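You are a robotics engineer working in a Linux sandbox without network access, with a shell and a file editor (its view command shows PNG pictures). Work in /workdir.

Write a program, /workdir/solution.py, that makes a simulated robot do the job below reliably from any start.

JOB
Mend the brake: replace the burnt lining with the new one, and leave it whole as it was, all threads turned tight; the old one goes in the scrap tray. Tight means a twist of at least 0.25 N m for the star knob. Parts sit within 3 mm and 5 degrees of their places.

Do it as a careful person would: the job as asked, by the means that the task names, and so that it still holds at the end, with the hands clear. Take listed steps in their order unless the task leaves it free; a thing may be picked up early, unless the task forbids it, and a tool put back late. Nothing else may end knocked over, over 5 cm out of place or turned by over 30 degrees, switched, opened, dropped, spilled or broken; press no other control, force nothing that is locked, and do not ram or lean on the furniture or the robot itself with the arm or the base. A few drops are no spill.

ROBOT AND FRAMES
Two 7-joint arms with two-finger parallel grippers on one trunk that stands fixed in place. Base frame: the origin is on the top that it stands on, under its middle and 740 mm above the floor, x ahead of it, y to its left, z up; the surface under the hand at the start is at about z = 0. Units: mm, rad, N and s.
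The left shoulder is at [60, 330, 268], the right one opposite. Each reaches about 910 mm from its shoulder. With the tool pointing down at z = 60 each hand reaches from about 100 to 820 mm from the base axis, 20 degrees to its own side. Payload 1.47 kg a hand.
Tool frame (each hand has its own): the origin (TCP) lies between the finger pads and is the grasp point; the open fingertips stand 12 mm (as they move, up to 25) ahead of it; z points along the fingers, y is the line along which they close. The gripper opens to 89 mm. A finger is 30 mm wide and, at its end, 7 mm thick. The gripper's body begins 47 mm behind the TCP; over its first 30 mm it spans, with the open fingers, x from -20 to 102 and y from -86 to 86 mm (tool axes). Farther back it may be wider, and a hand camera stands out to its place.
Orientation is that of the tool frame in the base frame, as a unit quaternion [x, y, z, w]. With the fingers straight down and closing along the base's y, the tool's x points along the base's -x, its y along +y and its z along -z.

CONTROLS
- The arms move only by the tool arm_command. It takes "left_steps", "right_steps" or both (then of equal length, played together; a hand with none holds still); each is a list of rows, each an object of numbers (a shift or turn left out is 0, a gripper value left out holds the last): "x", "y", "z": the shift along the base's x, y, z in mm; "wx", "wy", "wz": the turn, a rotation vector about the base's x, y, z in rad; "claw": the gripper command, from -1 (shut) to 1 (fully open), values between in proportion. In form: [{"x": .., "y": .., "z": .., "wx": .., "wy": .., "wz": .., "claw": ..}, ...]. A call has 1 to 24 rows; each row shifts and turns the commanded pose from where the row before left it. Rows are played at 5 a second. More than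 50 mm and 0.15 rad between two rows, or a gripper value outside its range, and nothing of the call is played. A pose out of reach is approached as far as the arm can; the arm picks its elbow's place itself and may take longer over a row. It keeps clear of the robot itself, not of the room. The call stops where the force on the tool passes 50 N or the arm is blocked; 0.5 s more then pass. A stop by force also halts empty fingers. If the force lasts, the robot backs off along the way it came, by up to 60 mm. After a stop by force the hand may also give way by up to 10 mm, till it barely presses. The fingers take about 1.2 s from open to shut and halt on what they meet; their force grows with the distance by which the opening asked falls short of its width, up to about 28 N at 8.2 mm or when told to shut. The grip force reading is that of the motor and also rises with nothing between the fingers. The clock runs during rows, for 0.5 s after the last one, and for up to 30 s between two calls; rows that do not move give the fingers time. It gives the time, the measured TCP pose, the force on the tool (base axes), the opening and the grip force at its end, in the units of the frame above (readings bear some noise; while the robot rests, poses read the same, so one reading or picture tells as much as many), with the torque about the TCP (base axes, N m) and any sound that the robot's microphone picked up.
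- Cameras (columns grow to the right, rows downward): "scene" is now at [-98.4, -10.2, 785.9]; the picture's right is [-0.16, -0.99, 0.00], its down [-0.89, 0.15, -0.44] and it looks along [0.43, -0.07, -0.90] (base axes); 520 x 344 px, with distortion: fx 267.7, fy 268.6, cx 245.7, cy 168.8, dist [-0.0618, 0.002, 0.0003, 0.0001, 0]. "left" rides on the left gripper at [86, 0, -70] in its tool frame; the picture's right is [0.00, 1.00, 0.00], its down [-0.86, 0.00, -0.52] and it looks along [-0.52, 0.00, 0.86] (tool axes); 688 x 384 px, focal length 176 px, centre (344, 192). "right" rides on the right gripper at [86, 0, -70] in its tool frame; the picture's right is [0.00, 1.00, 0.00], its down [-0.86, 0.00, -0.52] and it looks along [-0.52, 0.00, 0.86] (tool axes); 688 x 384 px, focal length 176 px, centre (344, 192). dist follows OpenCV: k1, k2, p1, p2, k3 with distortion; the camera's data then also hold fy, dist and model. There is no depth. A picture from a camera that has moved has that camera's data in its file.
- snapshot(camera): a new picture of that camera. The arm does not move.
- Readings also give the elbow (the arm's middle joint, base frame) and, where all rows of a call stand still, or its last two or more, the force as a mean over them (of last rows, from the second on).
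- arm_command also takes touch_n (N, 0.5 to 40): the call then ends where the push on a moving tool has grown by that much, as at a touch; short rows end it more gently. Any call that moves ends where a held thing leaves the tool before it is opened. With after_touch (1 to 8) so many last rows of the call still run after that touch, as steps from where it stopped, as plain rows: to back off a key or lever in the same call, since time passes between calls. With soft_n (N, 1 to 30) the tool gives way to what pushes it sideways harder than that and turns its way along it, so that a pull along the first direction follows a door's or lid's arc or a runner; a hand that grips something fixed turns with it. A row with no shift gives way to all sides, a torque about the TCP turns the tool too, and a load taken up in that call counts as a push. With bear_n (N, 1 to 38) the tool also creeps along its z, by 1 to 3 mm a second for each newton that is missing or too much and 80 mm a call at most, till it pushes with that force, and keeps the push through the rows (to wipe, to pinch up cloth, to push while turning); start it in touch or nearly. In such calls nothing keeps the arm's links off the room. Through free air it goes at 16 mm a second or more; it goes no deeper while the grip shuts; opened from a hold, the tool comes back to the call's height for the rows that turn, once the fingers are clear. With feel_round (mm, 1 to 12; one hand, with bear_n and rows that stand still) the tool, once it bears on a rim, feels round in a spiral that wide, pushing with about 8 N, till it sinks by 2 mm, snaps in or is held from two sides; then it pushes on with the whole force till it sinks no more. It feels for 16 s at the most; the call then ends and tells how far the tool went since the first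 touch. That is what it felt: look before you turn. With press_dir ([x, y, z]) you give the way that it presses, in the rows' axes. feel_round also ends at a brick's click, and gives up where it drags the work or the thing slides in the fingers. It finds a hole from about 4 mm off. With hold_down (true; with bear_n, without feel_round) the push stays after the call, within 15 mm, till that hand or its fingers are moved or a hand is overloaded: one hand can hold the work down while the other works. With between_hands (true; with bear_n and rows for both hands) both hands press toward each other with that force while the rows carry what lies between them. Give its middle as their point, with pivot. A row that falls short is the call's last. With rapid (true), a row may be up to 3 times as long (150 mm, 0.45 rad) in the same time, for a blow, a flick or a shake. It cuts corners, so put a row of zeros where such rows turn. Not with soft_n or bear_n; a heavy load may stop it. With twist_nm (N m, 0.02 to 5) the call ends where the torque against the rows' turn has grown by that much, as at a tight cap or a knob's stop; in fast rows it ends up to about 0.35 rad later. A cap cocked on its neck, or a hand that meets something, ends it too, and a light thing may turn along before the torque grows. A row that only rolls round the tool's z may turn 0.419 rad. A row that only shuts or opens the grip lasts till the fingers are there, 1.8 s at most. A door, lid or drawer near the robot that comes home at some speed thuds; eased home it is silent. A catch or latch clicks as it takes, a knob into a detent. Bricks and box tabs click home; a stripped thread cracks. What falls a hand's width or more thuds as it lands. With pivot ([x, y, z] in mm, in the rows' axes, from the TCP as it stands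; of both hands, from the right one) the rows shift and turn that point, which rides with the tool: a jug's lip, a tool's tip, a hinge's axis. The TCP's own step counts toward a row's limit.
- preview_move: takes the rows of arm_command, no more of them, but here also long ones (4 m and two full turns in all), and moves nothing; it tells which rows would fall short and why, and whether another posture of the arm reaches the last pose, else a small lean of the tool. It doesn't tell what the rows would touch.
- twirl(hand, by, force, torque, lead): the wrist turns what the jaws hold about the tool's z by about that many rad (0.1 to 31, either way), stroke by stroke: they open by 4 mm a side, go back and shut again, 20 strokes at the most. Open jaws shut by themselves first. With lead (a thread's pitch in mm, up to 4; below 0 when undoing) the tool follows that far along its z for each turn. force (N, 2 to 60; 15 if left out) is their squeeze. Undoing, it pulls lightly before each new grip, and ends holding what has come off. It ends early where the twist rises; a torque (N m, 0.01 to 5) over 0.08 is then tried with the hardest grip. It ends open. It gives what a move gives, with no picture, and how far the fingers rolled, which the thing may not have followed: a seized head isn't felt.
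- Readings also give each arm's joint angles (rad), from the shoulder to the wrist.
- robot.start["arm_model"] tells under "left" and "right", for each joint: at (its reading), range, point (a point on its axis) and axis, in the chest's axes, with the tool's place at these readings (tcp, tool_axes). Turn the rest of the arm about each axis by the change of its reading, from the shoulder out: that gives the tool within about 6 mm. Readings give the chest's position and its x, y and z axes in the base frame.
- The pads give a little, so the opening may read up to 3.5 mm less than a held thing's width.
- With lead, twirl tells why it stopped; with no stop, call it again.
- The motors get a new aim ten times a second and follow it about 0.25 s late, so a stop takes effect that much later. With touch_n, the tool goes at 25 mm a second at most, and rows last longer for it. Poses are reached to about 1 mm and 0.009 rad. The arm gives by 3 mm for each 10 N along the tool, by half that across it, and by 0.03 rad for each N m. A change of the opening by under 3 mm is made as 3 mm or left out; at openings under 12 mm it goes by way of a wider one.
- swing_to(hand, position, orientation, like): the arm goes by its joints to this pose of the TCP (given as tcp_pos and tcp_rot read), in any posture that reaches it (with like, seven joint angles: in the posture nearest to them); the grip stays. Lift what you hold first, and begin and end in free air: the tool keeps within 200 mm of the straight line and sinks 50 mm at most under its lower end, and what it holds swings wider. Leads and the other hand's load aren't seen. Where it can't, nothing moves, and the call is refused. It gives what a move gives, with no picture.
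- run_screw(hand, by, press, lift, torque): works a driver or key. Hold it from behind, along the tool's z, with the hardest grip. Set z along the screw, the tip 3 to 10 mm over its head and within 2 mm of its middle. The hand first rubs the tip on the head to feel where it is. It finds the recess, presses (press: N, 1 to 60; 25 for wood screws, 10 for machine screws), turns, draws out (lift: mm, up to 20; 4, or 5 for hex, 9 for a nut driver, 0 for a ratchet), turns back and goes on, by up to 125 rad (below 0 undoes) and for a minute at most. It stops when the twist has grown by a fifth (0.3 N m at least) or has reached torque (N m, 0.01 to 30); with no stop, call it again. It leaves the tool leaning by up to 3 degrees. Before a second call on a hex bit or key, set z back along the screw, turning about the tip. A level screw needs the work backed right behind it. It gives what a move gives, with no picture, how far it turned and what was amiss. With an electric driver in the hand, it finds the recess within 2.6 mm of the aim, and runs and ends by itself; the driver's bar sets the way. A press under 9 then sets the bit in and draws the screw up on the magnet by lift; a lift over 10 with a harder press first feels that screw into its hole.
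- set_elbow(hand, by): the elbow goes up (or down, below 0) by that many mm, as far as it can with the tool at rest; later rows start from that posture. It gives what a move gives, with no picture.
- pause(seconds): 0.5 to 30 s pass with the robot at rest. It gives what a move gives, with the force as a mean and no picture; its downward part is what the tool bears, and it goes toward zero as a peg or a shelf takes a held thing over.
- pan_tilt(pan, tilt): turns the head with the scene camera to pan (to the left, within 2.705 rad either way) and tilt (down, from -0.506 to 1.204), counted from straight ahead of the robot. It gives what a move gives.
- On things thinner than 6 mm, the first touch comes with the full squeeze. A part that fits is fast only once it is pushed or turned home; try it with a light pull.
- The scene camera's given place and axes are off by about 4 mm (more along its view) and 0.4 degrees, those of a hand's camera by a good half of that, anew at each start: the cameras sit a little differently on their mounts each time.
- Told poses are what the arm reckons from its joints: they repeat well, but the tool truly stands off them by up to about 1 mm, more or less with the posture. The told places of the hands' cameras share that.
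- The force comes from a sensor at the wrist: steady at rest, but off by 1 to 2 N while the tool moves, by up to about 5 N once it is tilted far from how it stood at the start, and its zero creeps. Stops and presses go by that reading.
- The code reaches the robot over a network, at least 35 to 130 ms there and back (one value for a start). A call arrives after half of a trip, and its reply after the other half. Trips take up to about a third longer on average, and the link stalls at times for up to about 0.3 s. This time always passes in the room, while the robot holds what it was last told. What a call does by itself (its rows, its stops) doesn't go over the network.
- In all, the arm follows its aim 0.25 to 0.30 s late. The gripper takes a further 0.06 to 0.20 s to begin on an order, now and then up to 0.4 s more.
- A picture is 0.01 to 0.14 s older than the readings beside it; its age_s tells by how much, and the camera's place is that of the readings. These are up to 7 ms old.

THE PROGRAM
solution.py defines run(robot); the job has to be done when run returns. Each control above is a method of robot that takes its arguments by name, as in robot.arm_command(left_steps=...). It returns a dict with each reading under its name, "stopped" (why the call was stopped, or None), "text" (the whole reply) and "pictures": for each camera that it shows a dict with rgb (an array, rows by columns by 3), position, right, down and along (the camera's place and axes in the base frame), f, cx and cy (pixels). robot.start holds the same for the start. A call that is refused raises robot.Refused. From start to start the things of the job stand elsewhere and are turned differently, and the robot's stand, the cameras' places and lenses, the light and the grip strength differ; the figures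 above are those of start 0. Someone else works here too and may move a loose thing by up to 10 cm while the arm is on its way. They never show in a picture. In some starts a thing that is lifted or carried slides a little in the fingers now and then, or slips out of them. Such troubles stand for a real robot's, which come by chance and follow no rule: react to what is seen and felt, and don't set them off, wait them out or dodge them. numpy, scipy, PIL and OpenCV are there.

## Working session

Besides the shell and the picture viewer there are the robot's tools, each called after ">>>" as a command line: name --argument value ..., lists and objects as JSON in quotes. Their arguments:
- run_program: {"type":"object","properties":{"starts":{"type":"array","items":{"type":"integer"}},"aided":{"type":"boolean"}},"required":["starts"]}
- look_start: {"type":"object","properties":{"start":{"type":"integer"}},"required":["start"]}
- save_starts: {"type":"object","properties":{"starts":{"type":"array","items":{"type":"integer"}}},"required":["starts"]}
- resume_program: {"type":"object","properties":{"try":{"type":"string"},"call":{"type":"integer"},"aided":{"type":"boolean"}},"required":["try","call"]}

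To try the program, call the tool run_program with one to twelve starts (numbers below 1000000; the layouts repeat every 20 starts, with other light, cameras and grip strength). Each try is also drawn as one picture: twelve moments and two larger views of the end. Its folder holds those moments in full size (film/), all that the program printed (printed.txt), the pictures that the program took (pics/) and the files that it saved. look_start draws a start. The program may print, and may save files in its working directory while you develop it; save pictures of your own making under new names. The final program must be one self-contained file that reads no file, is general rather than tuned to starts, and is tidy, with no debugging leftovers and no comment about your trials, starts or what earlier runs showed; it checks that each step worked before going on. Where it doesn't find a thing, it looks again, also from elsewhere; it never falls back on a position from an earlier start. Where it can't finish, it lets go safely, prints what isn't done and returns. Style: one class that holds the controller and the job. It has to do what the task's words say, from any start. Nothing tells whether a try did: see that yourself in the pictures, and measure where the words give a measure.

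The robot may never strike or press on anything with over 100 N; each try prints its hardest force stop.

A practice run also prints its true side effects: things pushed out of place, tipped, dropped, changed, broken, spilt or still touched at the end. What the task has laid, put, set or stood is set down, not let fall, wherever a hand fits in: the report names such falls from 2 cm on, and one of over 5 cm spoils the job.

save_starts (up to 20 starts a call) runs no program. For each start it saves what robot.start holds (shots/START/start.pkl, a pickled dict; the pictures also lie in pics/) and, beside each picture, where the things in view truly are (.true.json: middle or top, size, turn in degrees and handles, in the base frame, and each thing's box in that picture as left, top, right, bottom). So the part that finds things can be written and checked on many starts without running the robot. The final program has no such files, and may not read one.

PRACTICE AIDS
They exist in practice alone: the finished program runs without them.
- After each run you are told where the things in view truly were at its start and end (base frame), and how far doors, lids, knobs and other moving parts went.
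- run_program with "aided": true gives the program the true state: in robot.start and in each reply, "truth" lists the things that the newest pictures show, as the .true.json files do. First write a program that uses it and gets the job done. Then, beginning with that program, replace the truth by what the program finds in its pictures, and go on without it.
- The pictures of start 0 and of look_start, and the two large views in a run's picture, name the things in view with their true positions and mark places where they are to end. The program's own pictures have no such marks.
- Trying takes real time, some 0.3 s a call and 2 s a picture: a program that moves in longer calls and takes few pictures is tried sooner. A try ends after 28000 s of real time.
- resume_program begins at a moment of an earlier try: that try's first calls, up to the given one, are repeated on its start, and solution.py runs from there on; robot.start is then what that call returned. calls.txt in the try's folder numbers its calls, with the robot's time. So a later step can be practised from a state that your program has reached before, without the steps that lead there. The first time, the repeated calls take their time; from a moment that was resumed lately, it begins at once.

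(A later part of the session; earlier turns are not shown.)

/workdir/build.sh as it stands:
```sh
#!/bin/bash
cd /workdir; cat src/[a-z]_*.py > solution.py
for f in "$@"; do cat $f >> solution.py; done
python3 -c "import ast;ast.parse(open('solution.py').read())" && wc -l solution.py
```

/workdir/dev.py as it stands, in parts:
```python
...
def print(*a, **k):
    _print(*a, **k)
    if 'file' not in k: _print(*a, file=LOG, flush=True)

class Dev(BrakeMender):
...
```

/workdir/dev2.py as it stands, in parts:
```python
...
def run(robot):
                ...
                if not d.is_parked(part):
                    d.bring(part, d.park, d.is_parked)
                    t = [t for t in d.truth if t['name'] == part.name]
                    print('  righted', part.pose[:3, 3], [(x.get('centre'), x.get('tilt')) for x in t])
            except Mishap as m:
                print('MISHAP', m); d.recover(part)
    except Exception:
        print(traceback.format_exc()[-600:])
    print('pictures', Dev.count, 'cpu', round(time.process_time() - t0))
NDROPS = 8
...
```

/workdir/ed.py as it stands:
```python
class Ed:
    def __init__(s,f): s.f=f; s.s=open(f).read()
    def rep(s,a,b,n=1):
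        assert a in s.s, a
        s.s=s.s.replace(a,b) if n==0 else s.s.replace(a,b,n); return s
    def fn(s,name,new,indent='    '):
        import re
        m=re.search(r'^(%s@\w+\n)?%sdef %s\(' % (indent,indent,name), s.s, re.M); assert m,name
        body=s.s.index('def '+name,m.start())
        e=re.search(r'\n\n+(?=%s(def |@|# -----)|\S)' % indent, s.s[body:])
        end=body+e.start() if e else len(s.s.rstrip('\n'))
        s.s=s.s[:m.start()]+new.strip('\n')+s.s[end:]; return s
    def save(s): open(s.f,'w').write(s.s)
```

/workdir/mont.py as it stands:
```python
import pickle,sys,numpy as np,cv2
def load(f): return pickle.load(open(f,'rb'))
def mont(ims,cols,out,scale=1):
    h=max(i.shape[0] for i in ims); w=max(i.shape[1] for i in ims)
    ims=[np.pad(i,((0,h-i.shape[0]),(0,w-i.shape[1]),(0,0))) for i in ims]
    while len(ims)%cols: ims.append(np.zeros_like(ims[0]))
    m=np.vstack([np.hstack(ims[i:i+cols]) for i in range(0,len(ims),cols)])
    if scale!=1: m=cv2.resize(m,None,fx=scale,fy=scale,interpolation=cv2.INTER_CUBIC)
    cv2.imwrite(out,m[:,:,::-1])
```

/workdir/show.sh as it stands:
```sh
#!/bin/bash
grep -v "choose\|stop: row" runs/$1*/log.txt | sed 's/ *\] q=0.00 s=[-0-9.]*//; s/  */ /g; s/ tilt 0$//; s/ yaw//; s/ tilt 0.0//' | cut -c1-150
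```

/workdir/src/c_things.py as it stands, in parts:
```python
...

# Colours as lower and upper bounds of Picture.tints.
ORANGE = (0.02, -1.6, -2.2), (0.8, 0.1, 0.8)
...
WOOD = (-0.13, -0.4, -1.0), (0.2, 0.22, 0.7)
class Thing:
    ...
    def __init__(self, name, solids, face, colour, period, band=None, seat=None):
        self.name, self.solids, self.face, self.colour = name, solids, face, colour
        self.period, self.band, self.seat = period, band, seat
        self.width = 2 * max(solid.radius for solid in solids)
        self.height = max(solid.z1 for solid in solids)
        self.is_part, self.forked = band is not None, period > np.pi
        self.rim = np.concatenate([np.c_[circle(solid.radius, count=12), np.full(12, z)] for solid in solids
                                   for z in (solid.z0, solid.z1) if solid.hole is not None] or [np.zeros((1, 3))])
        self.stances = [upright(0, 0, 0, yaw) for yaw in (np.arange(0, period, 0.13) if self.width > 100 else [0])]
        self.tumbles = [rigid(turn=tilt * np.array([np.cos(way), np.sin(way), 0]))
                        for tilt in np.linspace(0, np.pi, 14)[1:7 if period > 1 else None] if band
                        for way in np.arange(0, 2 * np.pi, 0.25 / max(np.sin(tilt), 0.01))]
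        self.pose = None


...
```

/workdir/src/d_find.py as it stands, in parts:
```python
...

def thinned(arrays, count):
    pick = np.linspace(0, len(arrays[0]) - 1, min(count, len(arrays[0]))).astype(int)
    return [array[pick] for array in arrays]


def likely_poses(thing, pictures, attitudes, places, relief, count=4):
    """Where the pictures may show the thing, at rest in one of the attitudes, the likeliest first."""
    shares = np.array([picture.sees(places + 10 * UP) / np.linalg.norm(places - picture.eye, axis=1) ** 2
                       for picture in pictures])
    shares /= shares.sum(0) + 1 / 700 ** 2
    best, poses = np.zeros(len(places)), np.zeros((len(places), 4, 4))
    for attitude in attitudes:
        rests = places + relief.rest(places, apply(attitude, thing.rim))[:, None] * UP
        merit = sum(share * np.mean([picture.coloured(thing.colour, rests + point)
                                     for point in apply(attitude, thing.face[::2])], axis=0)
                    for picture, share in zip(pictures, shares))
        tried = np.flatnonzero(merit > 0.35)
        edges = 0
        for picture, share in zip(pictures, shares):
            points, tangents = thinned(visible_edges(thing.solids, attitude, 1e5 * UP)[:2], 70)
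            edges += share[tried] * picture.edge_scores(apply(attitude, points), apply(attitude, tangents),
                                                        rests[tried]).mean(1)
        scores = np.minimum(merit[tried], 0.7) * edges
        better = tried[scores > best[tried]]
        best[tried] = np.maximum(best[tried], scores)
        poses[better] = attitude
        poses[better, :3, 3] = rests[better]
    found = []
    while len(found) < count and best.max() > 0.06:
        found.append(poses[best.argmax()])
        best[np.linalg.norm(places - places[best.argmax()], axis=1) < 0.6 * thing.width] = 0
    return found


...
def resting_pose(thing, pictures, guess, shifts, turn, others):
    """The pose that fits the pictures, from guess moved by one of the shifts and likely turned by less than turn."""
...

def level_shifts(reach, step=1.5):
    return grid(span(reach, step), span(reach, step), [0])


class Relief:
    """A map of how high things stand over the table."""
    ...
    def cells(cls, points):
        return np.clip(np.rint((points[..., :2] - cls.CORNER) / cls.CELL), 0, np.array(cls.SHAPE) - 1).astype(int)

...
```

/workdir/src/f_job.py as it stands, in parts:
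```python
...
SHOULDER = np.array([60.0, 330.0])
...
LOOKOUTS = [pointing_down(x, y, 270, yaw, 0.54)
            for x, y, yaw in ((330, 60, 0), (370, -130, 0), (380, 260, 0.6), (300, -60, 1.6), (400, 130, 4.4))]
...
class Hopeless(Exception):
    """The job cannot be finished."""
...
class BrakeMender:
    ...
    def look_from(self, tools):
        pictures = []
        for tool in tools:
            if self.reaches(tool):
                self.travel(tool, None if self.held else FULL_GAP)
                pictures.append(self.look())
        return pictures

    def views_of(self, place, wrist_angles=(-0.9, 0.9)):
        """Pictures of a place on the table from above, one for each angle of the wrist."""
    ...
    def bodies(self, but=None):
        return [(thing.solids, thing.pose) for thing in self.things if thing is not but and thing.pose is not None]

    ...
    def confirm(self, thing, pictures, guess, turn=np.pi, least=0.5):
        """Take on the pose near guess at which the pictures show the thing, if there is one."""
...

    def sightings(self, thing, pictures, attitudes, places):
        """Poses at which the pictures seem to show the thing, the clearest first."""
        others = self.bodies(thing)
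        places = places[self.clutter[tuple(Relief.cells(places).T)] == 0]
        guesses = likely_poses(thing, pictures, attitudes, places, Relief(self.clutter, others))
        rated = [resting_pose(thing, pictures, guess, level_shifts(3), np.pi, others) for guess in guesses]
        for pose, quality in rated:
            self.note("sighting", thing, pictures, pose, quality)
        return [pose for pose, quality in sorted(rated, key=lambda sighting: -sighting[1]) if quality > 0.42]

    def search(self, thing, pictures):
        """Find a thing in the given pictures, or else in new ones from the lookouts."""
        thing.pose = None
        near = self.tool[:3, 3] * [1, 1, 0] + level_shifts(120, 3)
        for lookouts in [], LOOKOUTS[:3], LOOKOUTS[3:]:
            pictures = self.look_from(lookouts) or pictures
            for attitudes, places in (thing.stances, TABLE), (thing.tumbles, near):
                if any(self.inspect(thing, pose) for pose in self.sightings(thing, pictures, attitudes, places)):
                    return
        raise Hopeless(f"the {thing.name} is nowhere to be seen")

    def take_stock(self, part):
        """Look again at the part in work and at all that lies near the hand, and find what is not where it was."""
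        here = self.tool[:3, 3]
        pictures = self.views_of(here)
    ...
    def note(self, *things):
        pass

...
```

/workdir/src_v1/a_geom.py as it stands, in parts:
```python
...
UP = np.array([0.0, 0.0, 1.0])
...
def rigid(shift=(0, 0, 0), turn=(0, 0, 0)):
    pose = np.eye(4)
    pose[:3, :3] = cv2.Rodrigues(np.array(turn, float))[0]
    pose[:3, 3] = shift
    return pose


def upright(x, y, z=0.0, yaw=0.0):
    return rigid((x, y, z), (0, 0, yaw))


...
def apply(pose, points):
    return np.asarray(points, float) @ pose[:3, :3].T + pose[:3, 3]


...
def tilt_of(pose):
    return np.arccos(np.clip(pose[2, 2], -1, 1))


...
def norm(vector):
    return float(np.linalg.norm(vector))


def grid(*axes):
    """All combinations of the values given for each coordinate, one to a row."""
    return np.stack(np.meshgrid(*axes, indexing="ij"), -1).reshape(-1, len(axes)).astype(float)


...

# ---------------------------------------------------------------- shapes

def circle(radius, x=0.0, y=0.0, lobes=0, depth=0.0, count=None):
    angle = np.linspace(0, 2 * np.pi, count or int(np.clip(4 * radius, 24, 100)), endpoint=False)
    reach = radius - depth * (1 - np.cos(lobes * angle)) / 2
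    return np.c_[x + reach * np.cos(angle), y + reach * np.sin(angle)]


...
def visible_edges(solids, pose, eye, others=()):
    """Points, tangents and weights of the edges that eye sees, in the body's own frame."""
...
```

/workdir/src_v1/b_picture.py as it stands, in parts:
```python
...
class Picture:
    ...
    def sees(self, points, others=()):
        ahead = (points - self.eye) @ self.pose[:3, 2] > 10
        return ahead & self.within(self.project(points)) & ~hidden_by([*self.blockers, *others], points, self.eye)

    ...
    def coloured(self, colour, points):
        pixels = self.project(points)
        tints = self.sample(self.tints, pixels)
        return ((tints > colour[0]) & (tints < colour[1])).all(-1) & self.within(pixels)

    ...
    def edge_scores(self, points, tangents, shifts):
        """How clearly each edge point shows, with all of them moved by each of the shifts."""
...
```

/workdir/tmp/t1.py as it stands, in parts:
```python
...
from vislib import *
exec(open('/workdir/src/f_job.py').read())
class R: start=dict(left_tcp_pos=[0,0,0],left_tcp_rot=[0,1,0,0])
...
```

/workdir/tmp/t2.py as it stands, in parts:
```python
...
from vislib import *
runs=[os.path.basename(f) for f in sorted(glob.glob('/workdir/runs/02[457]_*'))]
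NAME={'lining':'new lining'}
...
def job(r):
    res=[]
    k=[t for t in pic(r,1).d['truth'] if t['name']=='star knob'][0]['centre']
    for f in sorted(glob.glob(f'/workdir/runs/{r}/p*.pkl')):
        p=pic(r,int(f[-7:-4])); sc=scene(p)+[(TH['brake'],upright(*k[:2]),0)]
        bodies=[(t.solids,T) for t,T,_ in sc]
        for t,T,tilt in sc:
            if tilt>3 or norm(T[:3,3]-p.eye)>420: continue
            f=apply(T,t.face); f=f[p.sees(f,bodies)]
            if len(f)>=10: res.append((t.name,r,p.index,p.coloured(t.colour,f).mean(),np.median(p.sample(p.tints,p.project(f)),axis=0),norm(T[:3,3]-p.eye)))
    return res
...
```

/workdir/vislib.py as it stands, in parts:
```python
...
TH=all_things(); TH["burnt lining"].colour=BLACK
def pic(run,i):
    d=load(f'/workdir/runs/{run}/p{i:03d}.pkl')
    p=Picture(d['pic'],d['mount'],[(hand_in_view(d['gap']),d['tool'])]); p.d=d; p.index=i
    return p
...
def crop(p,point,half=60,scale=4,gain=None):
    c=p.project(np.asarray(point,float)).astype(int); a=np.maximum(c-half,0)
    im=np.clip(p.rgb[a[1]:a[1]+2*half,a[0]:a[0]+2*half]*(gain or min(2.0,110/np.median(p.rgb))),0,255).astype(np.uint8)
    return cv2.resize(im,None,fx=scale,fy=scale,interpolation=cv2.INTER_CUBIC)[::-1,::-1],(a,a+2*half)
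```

```bash
cd /workdir && for s in 41 47 49 46; do echo == $s; ./show.sh 030_start$s | grep -A200 "^DROP" | grep "DROP\|sighting\|confirm" | head -${N:-22} | cut -c1-130; done
```

```text
== 41
DROP star knob [278. 40.2 177.7] [([122.0, 7.0, 12.0], 180)]
 249.0 confirm spring plate [21, 22] q=0.80 s=-0.3 [199.6 -38.8 0. ] 1.3 | err [-0.4 -0.8 0. ] 0.0
 249.0 confirm star knob [21, 22] q=0.06 s=-0.0 [311.6 50. 109.5] 6.4 | err [189.6 43. 109.5] -2.3 tilt 180
 249.0 sighting star knob [21, 22] q=0.36 s=0.0 [128.2 5. -0. ] -16.1 | err [ 6.2 -2. -0. ] -24.8 tilt 180
 249.0 sighting star knob [21, 22] q=0.38 s=-0.0 [219.5 -37. 39.7] -3.7 tilt 39.3 | err [ 97.5 -44. 39.7] -12.5 tilt 180
 249.0 sighting star knob [21, 22] q=0.54 s=-0.0 [169.8 -46.6 39.2] -179.6 tilt 110.2 | err [ 47.8 -53.6 39.2] 17.4 tilt 180
 249.0 sighting star knob [21, 22] q=0.36 s=-0.0 [182.4 -26.6 52.4] 152.4 tilt 111.3 | err [ 60.4 -33.6 52.4] -10.6 tilt 180
 269.5 confirm star knob [23, 24] q=0.44 s=-0.0 [170.2 -52.8 39.7] 172.7 tilt 109.0 | err [ 48.2 -59.8 39.7] 9.7 tilt 180
 279.8 sighting star knob [25, 26, 27] q=0.47 s=0.0 [126.7 7.7 -0. ] -17.3 | err [ 4.7 0.7 -0. ] 25.4 tilt 180
 289.3 confirm star knob [28, 29] q=0.33 s=0.0 [121.3 4.7 -0. ] -17.3 | err [-0.7 -2.3 -0. ] 25.4 tilt 180
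 289.3 sighting star knob [25, 26, 27] q=0.41 s=0.0 [261.4 76.1 40.6] 150.7 tilt 97.2 | err [139.4 69.1 40.6] -12.3 tilt 180
 289.3 sighting star knob [25, 26, 27] q=0.37 s=0.0 [291.8 17.7 35. ] -75.2 tilt 83.7 | err [169.8 10.7 35. ] 18.9 tilt 180
 289.3 sighting star knob [25, 26, 27] q=0.45 s=0.0 [293.1 84.5 34.4] 55.6 tilt 82.6 | err [171.1 77.5 34.4] -4.6 tilt 180
 289.3 sighting star knob [25, 26, 27] q=0.54 s=0.0 [261.7 44.3 65.3] -162.9 tilt 94.7 | err [139.7 37.3 65.3] -17.3 tilt 180
 309.7 confirm star knob [30, 31] q=0.12 s=0.0 [258.6 41.8 65.4] -100.9 tilt 93.4 | err [136.6 34.8 65.4] -6.8 tilt 180
 316.2 confirm star knob [32, 33] q=0.36 s=-0.0 [290.1 80. 34.6] 2.3 tilt 84.7 | err [168.1 73. 34.6] -6.4 tilt 180
 329.4 sighting star knob [34, 35] q=0.39 s=-0.0 [208.2 -44.7 32. ] -30.5 | err [ 86.2 -51.7 32. ] 12.2 tilt 180
 329.4 sighting star knob [34, 35] q=0.73 s=-0.0 [219.6 -43.7 37.1] 20.0 tilt 30.8 | err [ 97.6 -50.7 37.1] 11.3 tilt 180
 329.4 sighting star knob [34, 35] q=0.64 s=-0.0 [259.1 67.8 38.5] -156.9 tilt 96.7 | err [137.1 60.8 38.5] -11.3 tilt 180
 329.4 sighting star knob [34, 35] q=0.42 s=-0.0 [260.8 26.5 38.4] -118.4 tilt 95.5 | err [138.8 19.5 38.4] -24.2 tilt 180
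 329.4 sighting star knob [34, 35] q=0.37 s=-0.0 [261.9 90.6 44.7] 146.0 tilt 114.2 | err [139.9 83.6 44.7] -17.0 tilt 180
 348.0 confirm star knob [36, 37] q=0.33 s=-0.0 [224.2 -42.3 38. ] 36.6 tilt 25.0 | err [102.2 -49.3 38. ] -23.5 tilt 180
== 47
DROP star knob [293.3 40.7 178.5] [([351.0, 322.0, 12.0], 180)]
 254.3 confirm spring plate [21, 22] q=0.84 s=-0.1 [194.6 49.8 -0. ] 0.2 | err [ 0.6 -0.2 -0. ] -0.0
 254.3 confirm star knob [21, 22] q=0.06 s=0.1 [309. 50.2 112. ] 10.4 | err [ -42. -271.8 112. ] -17.9 tilt 180
 254.3 sighting star knob [21, 22] q=0.39 s=-0.0 [112.9 275.8 0. ] 29.6 | err [-238.1 -46.2 0. ] 1.3 tilt 180
 254.3 sighting star knob [21, 22] q=0.45 s=-0.0 [353.2 310.7 -0. ] 1.8 | err [ 2.2 -11.3 -0. ] 24.9 tilt 180
 254.3 sighting star knob [21, 22] q=0.46 s=-0.0 [128.4 301.8 0. ] 24.0 | err [-222.6 -20.2 0. ] -4.3 tilt 180
 262.6 confirm star knob [23, 24] q=0.56 s=-0.0 [126.4 308.9 -0. ] 8.2 | err [-224.6 -13.1 -0. ] -20.0 tilt 180
 268.1 confirm spring plate [25] q=0.86 s=-0.3 [194.2 49.4 0. ] -2.2 | err [ 0.2 -0.6 0. ] -0.0
DROP spring plate [308.7 46.4 178.4] [([190.0, 49.0, 16.0], 0)]
 287.0 confirm spring plate [27, 28] q=0.33 s=0.0 [311.9 49. 75. ] -0.6 | err [121.9 0. 75. ] 0.0
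 287.0 sighting spring plate [27, 28] q=0.86 s=-0.0 [190.8 48.4 -0. ] -0.3 | err [ 0.8 -0.6 -0. ] -0.0
 287.0 sighting spring plate [27, 28] q=0.42 s=-0.0 [278.3 292.2 11. ] -0.8 | err [ 88.3 243.2 11. ] 0.0
 287.0 sighting spring plate [27, 28] q=0.37 s=-0.0 [314.1 49.4 75. ] -2.2 | err [124.1 0.4 75. ] -0.0
 294.3 confirm spring plate [29, 30] q=0.89 s=-0.2 [191. 48.2 0. ] -0.4 | err [ 1. -0.8 0. ] -0.0
 304.7 confirm spring plate [31, 32] q=0.84 s=-0.0 [191.1 48.3 0. ] -2.5 | err [ 1.1 -0.7 0. ] -0.0
 304.7 confirm star knob [31, 32] q=0.32 s=-0.0 [123.4 311.8 0. ] 24.7 | err [-227.6 -10.2 0. ] -3.6 tilt 180
 304.7 sighting star knob [31, 32] q=0.41 s=0.0 [349.4 310.9 -0. ] 2.1 | err [ -1.6 -11.1 -0. ] 25.2 tilt 180
 304.7 sighting star knob [31, 32] q=0.44 s=0.0 [379.4 59.1 61.9] 6.4 | err [ 28.4 -262.9 61.9] -21.9 tilt 180
 312.7 confirm star knob [33, 34] q=0.25 s=0.1 [371.9 66.5 61.9] -0.5 | err [ 20.9 -255.5 61.9] 22.6 tilt 180
 312.7 sighting star knob [31, 32] q=0.41 s=-0.0 [253.6 46.4 32.6] -38.3 tilt 80.6 | err [ -97.4 -275.6 32.6] -15.2 tilt 180
 330.6 sighting star knob [35, 36, 37] q=0.48 s=-0.0 [352. 318.7 0. ] 4.4 | err [ 1. -3.3 0. ] -23.9 tilt 180
 330.6 sighting star knob [35, 36, 37] q=0.35 s=-0.0 [288.4 95. 15.3] 14.7 | err [ -62.6 -227. 15.3] -13.6 tilt 180
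== 49
DROP star knob [307.1 80.9 177.9] [([327.0, -24.0, 12.0], 0)]
 247.8 confirm spring plate [21, 22] q=0.79 s=-0.2 [198.9 10.7 0. ] -2.6 | err [-1.1 -0.3 0. ] -0.0
 247.8 confirm star knob [21, 22] q=0.06 s=-0.0 [309. 100.9 110.5] 15.9 | err [-18. 124.9 110.5] 11.6
 247.8 sighting star knob [21, 22] q=0.79 s=-0.0 [327.3 -23.2 -0. ] 0.1 | err [ 0.3 0.8 -0. ] -4.2
 255.6 confirm star knob [23, 24] q=0.87 s=-0.2 [327.3 -23.3 -0. ] 3.5 | err [ 0.3 0.7 -0. ] -0.8
 259.3 confirm spring plate [25] q=0.92 s=-0.4 [199.7 11.6 0. ] -1.5 | err [-0.3 0.6 0. ] -0.0
DROP spring plate [315.3 120.2 178.1] [([198.0, 11.0, 16.0], 0)]
 277.9 confirm new lining [27, 28] q=0.84 s=-0.1 [318.6 267.5 -0. ] 173.4 | err [ 0.1 0.9 -0. ] 0.4
 277.9 confirm star knob [28] q=1.00 s=-0.1 [327.3 -23.2 -0. ] 3.3 | err [ 0.3 0.8 -0. ] -1.0
 277.9 confirm spring plate [27, 28] q=0.32 s=-0.0 [311.1 99.6 75. ] -4.1 | err [113.1 88.6 75. ] -0.0
 277.9 sighting spring plate [27, 28] q=0.88 s=0.0 [197.3 11.3 -0. ] -1.2 | err [-0.7 0.3 -0. ] 0.0
 277.9 sighting spring plate [27, 28] q=0.49 s=0.0 [142.5 323.8 0. ] -0.0 | err [-55.5 312.8 0. ] -0.0
 286.6 confirm spring plate [29, 30] q=0.87 s=0.0 [197.8 11.7 -0. ] -5.8 | err [-0.2 0.7 -0. ] 0.0
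 291.3 confirm star knob [31] q=0.95 s=-0.4 [327. -22.9 -0. ] 4.5 | err [-0. 1.1 -0. ] 0.2
DROP star knob [314.8 112.3 178.6] [([386.0, 136.0, 13.0], 7)]
 310.7 confirm star knob [33, 34] q=0.14 s=0.0 [310.5 99. 107. ] 10.4 | err [-75.5 -37. 105.5] -15.9 tilt 7
 310.7 sighting star knob [33, 34] q=0.62 s=-0.0 [387.2 136.9 3.7] 26.0 | err [1.2 0.9 2.2] -0.2 tilt 7
 318.3 confirm star knob [35, 36] q=0.60 s=0.0 [387.3 136. 3.7] 24.3 | err [1.3 0. 2.2] -2.0 tilt 7
 323.3 confirm star knob [37] q=0.52 s=0.1 [385.5 136.6 3.7] 23.3 | err [-0.5 0.6 2.2] -2.9 tilt 7
 341.2 confirm star knob [39] q=0.95 s=-0.3 [309.5 -31.9 0. ] 24.1 | err [0.5 0.1 0. ] -0.2
 346.9 confirm spring plate [40] q=0.93 s=-0.2 [197.7 12.1 -0. ] -9.8 | err [-0.3 1.1 -0. ] -0.0
DROP spring plate [310. 116.4 178.4] [([285.0, 313.0, 20.0], 109)]
== 46
DROP star knob [233.5 -8.7 178.1] [([473.0, 113.0, 16.0], 37)]
 251.6 confirm spring plate [21, 22] q=0.89 s=-0.2 [ 254.6 -132.9 0. ] -1.7 | err [0.6 0.1 0. ] 0.0
 251.6 confirm star knob [21, 22] q=0.08 s=0.0 [259. -0.9 107.5] 11.6 | err [-214. -113.9 103. ] 21.2 tilt 37
 251.6 sighting star knob [21, 22] q=0.38 s=-0.0 [102. 284.8 0. ] -7.3 | err [-371. 171.8 -4.5] 2.3 tilt 37
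 251.6 sighting star knob [21, 22] q=0.51 s=-0.0 [115. -78.4 31.3] -147.4 tilt 110.2 | err [-358. -191.4 26.8] 16.5 tilt 37
 251.6 sighting star knob [21, 22] q=0.40 s=-0.0 [123.1 -34. 30.6] 137.2 tilt 106.7 | err [-349.9 -147. 26.1] -7.5 tilt 37
 251.6 sighting star knob [21, 22] q=0.37 s=-0.0 [190.3 -32.6 22.5] 73.4 tilt 86.7 | err [-282.7 -145.6 18. ] -19.9 tilt 37
 273.0 confirm star knob [23, 24] q=0.33 s=-0.0 [114.1 -77. 31.7] -113.9 tilt 110.1 | err [-358.9 -190. 27.2] -1.5 tilt 37
 286.2 sighting star knob [25, 26, 27] q=0.53 s=0.0 [471.5 110.5 -0. ] -9.1 | err [-1.5 -2.5 -4.5] 0.4 tilt 37
 296.2 confirm star knob [28, 29] q=0.40 s=-0.0 [467.7 110.1 0. ] -1.6 | err [-5.3 -2.9 -4.5] 8.0 tilt 37
 296.2 sighting star knob [25, 26, 27] q=0.74 s=0.0 [343.4 -2.4 32.5] -14.9 tilt 83.9 | err [-129.6 -115.4 28. ] -5.3 tilt 37
 296.2 sighting star knob [25, 26, 27] q=0.71 s=0.0 [342.9 -32.6 32.1] -62.6 tilt 85.0 | err [-130.1 -145.6 27.6] -1.6 tilt 37
 296.2 sighting star knob [25, 26, 27] q=0.61 s=0.0 [344.3 30. 31.6] -84.0 tilt 88.3 | err [-128.7 -83. 27.1] -23.0 tilt 37
 296.2 sighting star knob [25, 26, 27] q=0.43 s=0.0 [205.5 35.6 42.7] -169.0 tilt 105.4 | err [-267.5 -77.4 38.2] -5.2 tilt 37
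 318.8 confirm star knob [30, 31] q=0.46 s=-0.1 [341.9 1.3 32.3] 80.7 tilt 88.8 | err [-131.1 -111.7 27.8] -12.6 tilt 37
 325.0 confirm star knob [32, 33] q=0.45 s=0.0 [341.5 -36.4 31.7] 87.7 tilt 89.5 | err [-131.5 -149.4 27.2] -5.6 tilt 37
 331.4 confirm star knob [34, 35] q=0.45 s=-0.0 [344.1 35.1 31. ] -150.0 tilt 92.5 | err [-128.9 -77.9 26.5] 13.9 tilt 37
 338.2 confirm star knob [36, 37] q=0.36 s=0.0 [201.5 30.2 42.2] -118.1 tilt 106.3 | err [-271.5 -82.8 37.7] -5.6 tilt 37
 350.6 sighting star knob [38, 39] q=0.49 s=-0.0 [ 257.8 -130.6 32. ] -12.4 | err [-215.2 -243.6 27.5] -2.8 tilt 37
 350.6 sighting star knob [38, 39] q=0.61 s=-0.0 [470.2 111.8 0. ] -13.4 | err [-2.8 -1.2 -4.5] -3.8 tilt 37
 350.6 sighting star knob [38, 39] q=0.36 s=-0.0 [306.4 1.4 70.9] -2.3 | err [-166.6 -111.6 66.4] 7.3 tilt 37
 359.7 confirm star knob [40, 41] q=0.45 s=-0.0 [467.6 110. 0. ] -3.5 | err [-5.4 -3. -4.5] 6.1 tilt 37
```

```bash
cd /workdir && ./show.sh 030_start46 | grep -A200 "^DROP" | grep "confirm\|found" | sed -n '10,14p' | cut -c1-130; ./show.sh 030_start49 | grep -A200 "^DROP spring plate .310" | grep "confirm" | cut -c1-130; python3 - <<'E'
from vislib import *
ims=[]
for r,i,pt in [('030_start41',28,(122,7,10)),('030_start41',29,(122,7,10)),('030_start47',23,(126,309,10)),('030_start47',24,(126,309,10)),('030_start46',28,(473,113,10)),('030_start46',29,(473,113,10)),('030_start46',30,(343,0,20)),('030_start46',31,(343,0,20))]:
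    p=pic(r,i); ims.append(crop(p,pt,50,3)[0])
ims=[cv2.resize(np.ascontiguousarray(i),(300,300)) for i in ims]
cv2.imwrite('tmp/v.png',np.vstack([np.hstack(ims[:4]),np.hstack(ims[4:])])[...,::-1])
E
```

```text
 367.1 confirm star knob [42, 43] q=0.26 s=0.0 [ 255.9 -135.8 32. ] 0.2 | err [-217.1 -248.8 27.5] 9.7 tilt 37
 382.6 confirm star knob [44, 45] q=0.30 s=0.0 [ 265.2 -129.7 39.2] -37.2 tilt 37.1 | err [-207.8 -242.7 34.7] 23.8 tilt 37
 389.4 confirm star knob [46, 47] q=0.56 s=-0.0 [343.8 16.7 25.5] -94.8 tilt 92.5 | err [-129.2 -96.3 21. ] 17.6 tilt 37
 found [343.84 16.74 25.46] 92
 395.6 confirm new lining [48, 49] q=0.79 s=-0.2 [396.7 132.1 0. ] 50.5 | err [-1.9 -0.1 0. ] 0.5
 365.7 confirm star knob [43] q=0.99 s=-0.0 [309.6 -31.3 0. ] 25.2 | err [0.6 0.7 0. ] 0.9
 365.7 confirm spring plate [42, 43] q=0.28 s=-0.1 [311. 99.7 75. ] -6.3 | err [ 26. -212.3 71. ] 0.0 tilt 109
 373.5 confirm spring plate [44, 45] q=0.30 s=0.0 [288.3 304.6 -0. ] -0.3 | err [ 3.3 -7.4 -4. ] 0.0 tilt 109
 413.7 confirm spring plate [49, 50] q=0.13 s=-0.0 [416.6 116.8 22.5] -11.3 tilt 70.9 | err [ 131.6 -195.2 18.5] -0.0 tilt 109
 434.6 confirm spring plate [53, 54] q=0.37 s=-0.0 [290.2 309.2 11. ] 0.0 | err [ 5.2 -2.8 7. ] -0.0 tilt 109
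 440.7 confirm spring plate [55, 56] q=0.24 s=-0.1 [320.9 269.9 11. ] -0.1 | err [ 35.9 -42.1 7. ] 0.0 tilt 109
 455.6 confirm spring plate [57, 58] q=0.04 s=0.0 [390.8 15.3 24.3] -73.2 tilt 89.1 | err [ 105.8 -296.7 20.3] -0.0 tilt 109
 461.8 confirm spring plate [59, 60] q=0.05 s=-0.0 [374.4 128.2 24.2] -133.4 tilt 103.5 | err [ 89.4 -183.8 20.2] 0.0 tilt 109
 468.0 confirm spring plate [61, 62] q=0.28 s=-0.0 [435. 219.8 23.8] -58.1 tilt 82.2 | err [150. -92.2 19.8] 0.0 tilt 109
```

View /workdir/tmp/v.png

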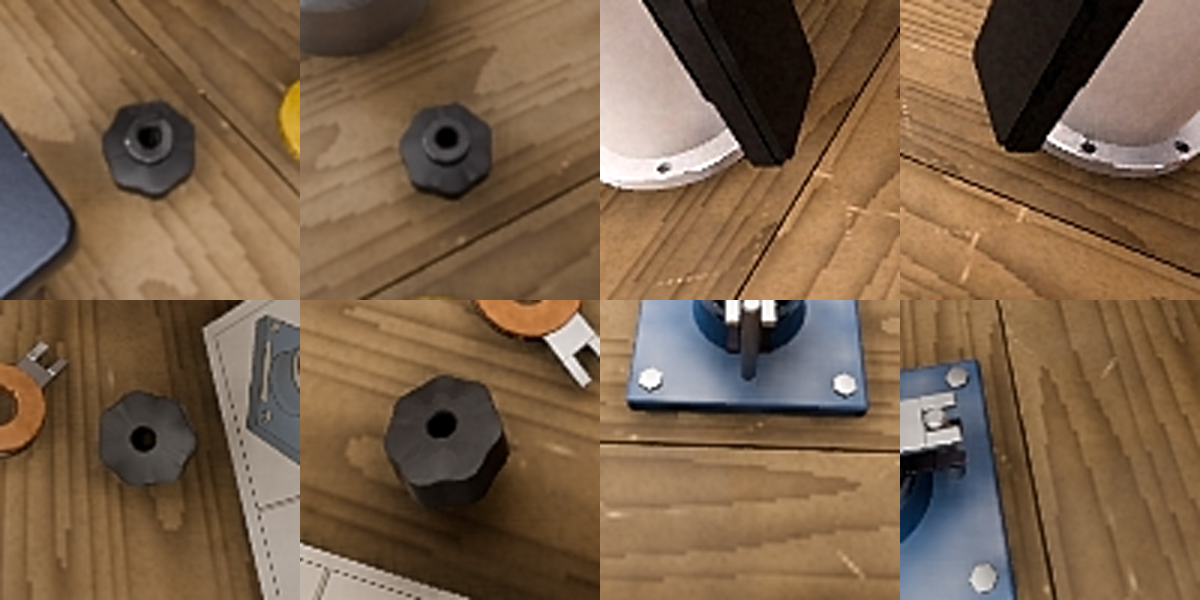

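```bash
cd /workdir && sed -i "s#runs/02\[457\]_\*#runs/02[4789]_*#" tmp/t2.py && cat >> tmp/t2.py <<'E'
    for n in TH:
        s=np.array([x[3] for x in res if x[0]==n])
        if len(s): print(n,np.percentile(s,[0.2,1,3,10,50]).round(2))
E
python3 - <<'E'
import re
s=open('/workdir/tmp/t2.py').read()
s=s.replace("for f in sorted(glob.glob(f'/workdir/runs/{r}/p*.pkl')):","for f in sorted(glob.glob(f'/workdir/runs/{r}/p*.pkl'))[::2]:")
open('/workdir/tmp/t2.py','w').write(s)
E
time python3 tmp/t2.py | cut -c1-260
```

```text
brake 382 share<0.5: 0 min [-0.58  0.28 -0.28] p2 [-0.52  0.35 -0.06] p98 [-0.26  0.66  0.43] max [-0.22  0.73  0.53] ((-1.5, 0.2, -1.5), (-0.1, 2.0, 0.9))
    []
scrap tray 290 share<0.5: 0 min [ 0.21 -0.71 -1.93] p2 [ 0.25 -0.25 -1.01] p98 [1.   0.28 0.29] max [1.16 0.32 0.4 ] ((0.14, -2.0, -2.5), (3.0, 0.6, 0.8))
    []
star knob 481 share<0.5: 0 min [-0.31  0.11 -1.81] p2 [-0.25  0.21 -1.42] p98 [-0.04  0.39  0.13] max [0.05 0.46 0.17] ((-0.6, 0.06, -3.5), (0.13, 0.8, 0.9))
    []
spring plate 444 share<0.5: 1 min [-0.09 -2.85 -1.5 ] p2 [-0.07 -2.69 -1.1 ] p98 [ 0.11 -0.17  0.33] max [ 0.18 -0.01  0.45] ((-0.3, -4.0, -2.0), (0.25, -0.08, 0.9))
    [('start3', 23, np.float64(0.4), [-0.07000000029802322, -0.009999999776482582, -0.30000001192092896])]
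brake disc 185 share<0.5: 1 min [-0.37 -0.1  -0.78] p2 [-0.29  0.15 -0.16] p98 [-0.05  0.41  0.86] max [0.1  0.47 0.99] ((-0.6, 0.05, -1.2), (0.12, 0.8, 1.3))
    [('start49', 33, np.float64(0.37), [-0.009999999776482582, -0.10000000149011612, -0.28999999165534973])]
burnt lining 198 share<0.5: 0 min [-0.35  0.09 -2.02] p2 [-0.26  0.14 -1.76] p98 [0.02 0.35 0.52] max [0.08 0.35 0.57] ((-0.6, 0.06, -3.5), (0.13, 0.8, 0.9))
    []
new lining 550 share<0.5: 1 min [ 0.01 -0.73 -1.61] p2 [ 0.07 -0.56 -0.88] p98 [ 0.29 -0.03  0.3 ] max [0.48 0.03 0.48] ((0.02, -1.6, -2.2), (0.8, 0.1, 0.8))
    [('start10', 27, np.float64(0.35), [0.009999999776482582, -0.05999999865889549, 0.30000001192092896])]
brake [0.81 0.89 0.92 1.   1.  ]
scrap tray [0.72 0.75 0.81 0.88 1.  ]
star knob [0.9  0.95 1.   1.   1.  ]
spring plate [0.52 0.61 0.71 0.8  1.  ]
brake disc [0.42 0.88 1.   1.   1.  ]
burnt lining [0.57 0.7  0.8  1.   1.  ]
new lining [0.79 0.89 0.94 1.   1.  ]
real	0m9.317s
user	0m16.244s
sys	0m1.081s
```

```bash
cd /workdir && cp -r src src_v2 && python3 - <<'E'
from ed import Ed
e=Ed('src/c_things.py')
e.rep('''        self.rim = np.concatenate([np.c_[circle(solid.radius, count=12), np.full(12, z)] for solid in solids
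                                   for z in (solid.z0, solid.z1) if solid.hole is not None] or [np.zeros((1, 3))])
        self.stances = [upright(0, 0, 0, yaw) for yaw in (np.arange(0, period, 0.13) if self.width > 100 else [0])]
        self.tumbles = [rigid(turn=tilt * np.array([np.cos(way), np.sin(way), 0]))
                        for tilt in np.linspace(0, np.pi, 14)[1:7 if period > 1 else None] if band
                        for way in np.arange(0, 2 * np.pi, 0.25 / max(np.sin(tilt), 0.01))]
        self.pose = None
''','''        self.rim = np.concatenate([np.c_[thinned([solid.outline], 13)[0], np.full(13, z)] for solid in solids
                                   for z in (solid.z0, solid.z1) if solid.hole is not None] or [np.zeros((1, 3))])
        self.stances = [upright(0, 0, 0, yaw) for yaw in ([0] if self.is_part else np.arange(0, period, 0.13))]
        self.tumbles = [tilted(degrees) for degrees in TUMBLES[:2 if period > 1 else None] if self.is_part]
        self.pose = None


def tilted(degrees):
    """Attitudes that lean by each of these angles, toward all sides."""
    return [rigid(turn=tilt * np.array([np.cos(way), np.sin(way), 0])) for tilt in np.radians(degrees)
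            for way in np.arange(0, 2 * np.pi, 0.25 / max(np.sin(tilt), 0.01))]
''')
e.rep('''# Colours as''','''TUMBLES = (12, 25, 38, 52), (70, 90), (109, 130), (150, 166, 180)

# Colours as''')
e.save()
e=Ed('src/a_geom.py')
e.rep('''

# ---------------------------------------------------------------- shapes''','''

def thinned(arrays, count):
    pick = np.linspace(0, len(arrays[0]) - 1, min(count, len(arrays[0]))).astype(int)
    return [array[pick] for array in arrays]


# ---------------------------------------------------------------- shapes''')
e.save()
e=Ed('src/d_find.py')
e.rep('''def thinned(arrays, count):
    pick = np.linspace(0, len(arrays[0]) - 1, min(count, len(arrays[0]))).astype(int)
    return [array[pick] for array in arrays]


''','')
e.rep('''        edges = 0
        for picture, share in zip(pictures, shares):
            points, tangents = thinned(visible_edges(thing.solids, attitude, 1e5 * UP)[:2], 70)
            edges += share[tried] * picture.edge_scores(apply(attitude, points), apply(attitude, tangents),
                                                        rests[tried]).mean(1)
''','''        outline = [apply(attitude, each) for each in thinned(visible_edges(thing.solids, attitude, 1e5 * UP)[:2], 70)]
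        edges = sum(share[tried] * picture.edge_scores(*outline, rests[tried]).mean(1)
                    for picture, share in zip(pictures, shares))
''')
e.rep('''def level_shifts(''','''def in_plain_view(thing, pictures, pose, others):
    """How much of a thing at that pose (0 to 1) the best of the pictures shows in the thing's own colour."""
    core = apply(pose, thing.rim * [0.8, 0.8, 1])
    return max((picture.sees(core, others) & picture.coloured(thing.colour, core)).mean() for picture in pictures)


def near_colour(thing, pictures, places):
    """Those of the places that lie near a patch which has the thing's colour and not the table's."""
    patch = level_shifts(3, 3) + 12 * UP
    marked = np.any([np.all([picture.coloured(thing.colour, places + spot) & ~picture.coloured(WOOD, places + spot)
                             for spot in patch[::2]], axis=0) & picture.sees(places + 12 * UP)
                     for picture in pictures], axis=0)
    return places[cKDTree(places[marked]).query(places, distance_upper_bound=28)[0] < 28]


def sightings(thing, pictures, places, relief, others, count):
    """Poses at which the pictures seem to show the thing, each with how well, the clearest first.

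    Only where it is not clearly seen standing is it looked for in other attitudes.
    """
    def rated(attitudes, spots):
        for guess in likely_poses(thing, pictures, attitudes, spots, relief, count):
            pose, quality = resting_pose(thing, pictures, guess, level_shifts(3), np.pi, others)
            yield pose, quality * min(1, in_plain_view(thing, pictures, pose, others) / 0.7)

    found = list(rated(thing.stances, places))
    if not any(quality > 0.72 for _, quality in found):
        places = near_colour(thing, pictures, places)
        found += [sighting for attitudes in thing.tumbles if len(places) for sighting in rated(attitudes, places)]
    return sorted(found, key=lambda sighting: -sighting[1])


def level_shifts(''')
e.save()
E
cat > tmp/t6.py <<'E'
import sys,time
sys.path.insert(0,'/workdir')
from vislib import *
TABLE = grid(np.arange(20, 640, 3.0), np.arange(-480, 600, 3.0), [0])
TABLE=TABLE[np.linalg.norm(TABLE[:,:2]-[60,330],axis=1)>90]
def case(c):
    r,ids,name,place=c
    ps=[pic(r,i) for i in ids]; th=TH[name]
    others=[(TH[k].solids,T) for k,T in ps[0].d['poses'].items() if k!=name and T is not None]
    clutter=(cv2.imread(f'/workdir/runs/{r}/clutter.png',0)[::-1,::-1]>254).astype(np.float32)*270 if os.path.exists(f'/workdir/runs/{r}/clutter.png') else np.zeros(Relief.SHAPE,np.float32)
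    places=TABLE if place is None else np.r_[place,0]+level_shifts(30,3)
    t=time.process_time()
    f=sightings(th,ps,places,Relief(clutter,others),others,3 if place is None else 1)
    tr=[(x['centre'],x['tilt']) for p in ps for x in p.d['truth'] if x['name']==name][:1]
    return f'{r[4:]} {ids} {name} true {tr} {time.process_time()-t:.0f}s\n   '+'; '.join(f'{apply(T,th.height/2*UP).round().astype(int)} t{np.degrees(tilt_of(T)):.0f} q{q:.2f}' for T,q in f[:5])
K,S='star knob','spring plate'
C=[('030_start41',(21,22),K,None),('030_start41',(25,26,27),K,None),('030_start41',(28,29),K,(122,7)),('030_start41',(23,24),K,(170,-50)),('030_start41',(30,31),K,(261,44)),('030_start41',(32,33),K,(290,80)),('030_start41',(36,37),K,(222,-43)),
('030_start47',(21,22),K,None),('030_start47',(35,36,37),K,None),('030_start47',(23,24),K,(126,308)),('030_start47',(33,34),K,(375,60)),
('030_start46',(21,22),K,None),('030_start46',(25,26,27),K,None),('030_start46',(28,29),K,(471,110)),('030_start46',(30,31),K,(343,0)),('030_start46',(32,33),K,(343,-33)),('030_start46',(34,35),K,(343,30)),('030_start46',(46,47),K,(343,17)),('030_start46',(42,43),K,(257,-130)),
('030_start49',(35,36),K,(387,136)),('030_start49',(42,43),S,None),('030_start49',(44,45),S,(288,305)),('030_start49',(46,47,48),S,None),('030_start49',(55,56),S,(320,270))]
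if __name__=='__main__':
    from multiprocessing import Pool
    with Pool(2) as P:
        for x in P.imap(case,C): print(x,flush=True)
E
time python3 tmp/t6.py
```

```text
start41 (21, 22) star knob true [([122.0, 7.0, 12.0], 180)] 27s
   [530  -2  21] t139 q0.96; [522   1  15] t43 q0.89; [515 -32  16] t41 q0.86; [566 -78  22] t86 q0.78; [122   6  12] t180 q0.73
start41 (25, 26, 27) star knob true [([122.0, 7.0, 12.0], 180)] 42s
   [122   7  12] t180 q0.75; [523  -9  25] t124 q0.62; [559  93  25] t128 q0.61; [268  59  35] t91 q0.48; [510 -11  22] t69 q0.48
start41 (28, 29) star knob true [([122.0, 7.0, 12.0], 180)] 2s
   [123   6  12] t180 q0.76; [123   8  11] t14 q0.44; [126   4  22] t70 q0.42; [121   5  12] t0 q0.33; [126   3  24] t134 q0.33
start41 (23, 24) star knob true [([122.0, 7.0, 12.0], 180)] 2s
   [204 -50  48] t40 q0.23; [201 -39  31] t168 q0.21; [194 -47  30] t138 q0.20; [200 -38  44] t0 q0.16; [176 -48  52] t92 q0.16
start41 (30, 31) star knob true [([122.0, 7.0, 12.0], 180)] 2s
   [274  15  49] t86 q0.32; [269  15  27] t0 q0.26; [262  73  30] t107 q0.24; [271  13  27] t165 q0.24; [263  14  32] t54 q0.22
start41 (32, 33) star knob true [([122.0, 7.0, 12.0], 180)] 2s
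   [271  77  37] t89 q0.43; [294  92  36] t114 q0.33; [316  52  90] t36 q0.28; [278  87  27] t0 q0.26; [288  97  29] t166 q0.20
start41 (36, 37) star knob true [([122.0, 7.0, 12.0], 180)] 2s
   [212 -46  53] t70 q0.35; [206 -40  29] t180 q0.28; [210 -41  55] t136 q0.27; [205 -41  44] t0 q0.25; [198 -55  49] t38 q0.24
start47 (21, 22) star knob true [([351.0, 322.0, 12.0], 180)] 33s
   [456 -59  25] t127 q0.75; [453 -82  24] t127 q0.71; [353 321  12] t180 q0.65; [514 -97  17] t35 q0.58; [485  38  26] t124 q0.58
start47 (35, 36, 37) star knob true [([351.0, 322.0, 12.0], 180)] 66s
   [450 -93  24] t106 q0.75; [352 320  12] t180 q0.73; [452 -72  24] t103 q0.65; [445 -82  23] t66 q0.62; [352 319  12] t0 q0.48
start47 (23, 24) star knob true [([351.0, 322.0, 12.0], 180)] 2s
   [128 339  24] t131 q0.70; [111 292  22] t146 q0.44; [119 285  17] t39 q0.38; [107 294  12] t0 q0.26; [142 320  21] t70 q0.09
start47 (33, 34) star knob true [([351.0, 322.0, 12.0], 180)] 2s
   [351  85  32] t53 q0.37; [355  53  84] t145 q0.34; [366  79  62] t111 q0.34; [355  48  86] t0 q0.29; [379  26  32] t95 q0.28
start46 (21, 22) star knob true [([473.0, 113.0, 16.0], 37)] 28s
   [ 523 -163   18] t37 q0.90; [ 535 -145   22] t147 q0.85; [ 538 -176   21] t147 q0.78; [ 116 -294   17] t37 q0.71; [519  52  24] t132 q0.66
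start46 (25, 26, 27) star knob true [([473.0, 113.0, 16.0], 37)] 51s
   [ 532 -166   26] t121 q0.62; [518  52  19] t55 q0.59; [472 111  12] t0 q0.53; [ 527 -181   20] t54 q0.49; [468 110  23] t146 q0.47
start46 (28, 29) star knob true [([473.0, 113.0, 16.0], 37)] 2s
   [472 114  16] t36 q0.81; [468 110  23] t144 q0.44; [468 110  12] t0 q0.40; [513 137  22] t74 q0.35; [470 113  12] t180 q0.26
start46 (30, 31) star knob true [([473.0, 113.0, 16.0], 37)] 2s
   [331 -30  33] t90 q0.42; [306  -1  83] t152 q0.36; [310  35  25] t0 q0.27; [330  30  23] t52 q0.16; [331 -26  26] t109 q0.06
start46 (32, 33) star knob true [([473.0, 113.0, 16.0], 37)] 2s
   [310 -13  87] t168 q0.37; [303 -28  88] t50 q0.37; [310 -14  73] t130 q0.34; [330 -37  32] t91 q0.33; [312 -48  25] t0 q0.27
start46 (34, 35) star knob true [([473.0, 113.0, 16.0], 37)] 2s
   [312  -1  92] t111 q0.32; [309   6  83] t149 q0.29; [333  32  33] t94 q0.28; [309  36  27] t0 q0.26; [332  35  21] t50 q0.11
start46 (46, 47) star knob true [([473.0, 113.0, 16.0], 37)] 2s
   [330  -2  34] t90 q0.39; [303   2  74] t129 q0.33; [308   3  80] t164 q0.33; [310  34  27] t0 q0.25; [331  32  23] t53 q0.18
start46 (42, 43) star knob true [([473.0, 113.0, 16.0], 37)] 2s
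   [ 260 -134   51] t70 q0.37; [ 250 -148   49] t36 q0.33; [ 261 -134   56] t134 q0.32; [ 251 -137   33] t167 q0.29; [ 256 -136   44] t0 q0.26
start49 (35, 36) star knob true [([386.0, 136.0, 13.0], 7)] 2s
   [387 136  16] t0 q0.59; [387 137  15] t8 q0.55; [387 136  25] t180 q0.41; [352 138  35] t66 q0.31; [363 118  84] t111 q0.25
start49 (42, 43) spring plate true [([285.0, 312.0, 20.0], 109)] 8s
   [279 311  23] t123 q0.66; [280 311  27] t56 q0.54; [268 279  34] t54 q0.51; [277 318  22] t151 q0.49; [282 313  23] t91 q0.49
start49 (44, 45) spring plate true [([285.0, 312.0, 20.0], 109)] 2s
   [284 313  20] t113 q0.75; [267 326  28] t70 q0.67; [283 324  16] t0 q0.42; [299 301  31] t148 q0.40; [292 312  26] t39 q0.39
start49 (46, 47, 48) spring plate true [([285.0, 312.0, 20.0], 109)] 12s
   [283 311  21] t109 q0.80; [280 308  29] t68 q0.54; [279 305  24] t89 q0.53; [285 298  21] t147 q0.51; [249 287  27] t73 q0.44
start49 (55, 56) spring plate true [([285.0, 312.0, 20.0], 109)] 0s
   [321 269  27] t0 q0.27
real	2m34.408s
user	4m51.703s
sys	0m4.319s
```

```bash
cd /workdir && python3 - <<'E'
from ed import Ed
e=Ed('src/f_job.py')
e.fn('inspect','''
    def spot(self, thing, pictures, places, count, least):
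        """Poses at those places at which the pictures show the thing at least so well, the clearest first."""
        free = (self.clutter[tuple(Relief.cells(places).T)] == 0) & (np.linalg.norm(places[:, :2] - SHOULDER, axis=1) > 95)
        others = self.bodies(thing)
        found = sightings(thing, pictures, places[free], Relief(self.clutter, others), others, count)
        for pose, quality in found[:5]:
            self.note("sighting", thing, pictures, pose, quality)
        return [pose for pose, quality in found if quality > least]

    def inspect(self, thing, place):
        """Look closely at a place. Returns whether the thing was found there."""
        pictures = self.views_of(place)
        poses = self.spot(thing, pictures, place + level_shifts(30 if thing.is_part else 9, 3), 1, 0.52)
        return bool(poses) and self.confirm(thing, pictures, poses[0])
''')
s=e.s
a=s.index("    def sightings(self"); b=s.index("    def search(self")
e.s=s[:a]+s[b:]
e.fn('search','''
    def search(self, thing, pictures):
        """Find a thing in the given pictures, or else in new ones from the lookouts."""
        thing.pose, inspected = None, []
        for lookouts in [], LOOKOUTS[:3], LOOKOUTS[3:]:
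            pictures = self.look_from(lookouts) or pictures
            for pose in self.spot(thing, pictures, TABLE, 3, 0.42)[:5]:
                place = pose[:3, 3] * [1, 1, 0]
                if all(norm(place - other) > 20 for other in inspected):
                    if self.inspect(thing, place):
                        return
                    inspected.append(place)
        raise Hopeless(f"the {thing.name} is nowhere to be seen")
''')
e.save()
e=Ed('dev2.py')
e.rep("    print('pictures', Dev.count","    np.save('clutter.npy', d.clutter)\n    print('pictures', Dev.count")
e.save()
E
./build.sh dev.py dev2.py
```

```text
1568 solution.py
```

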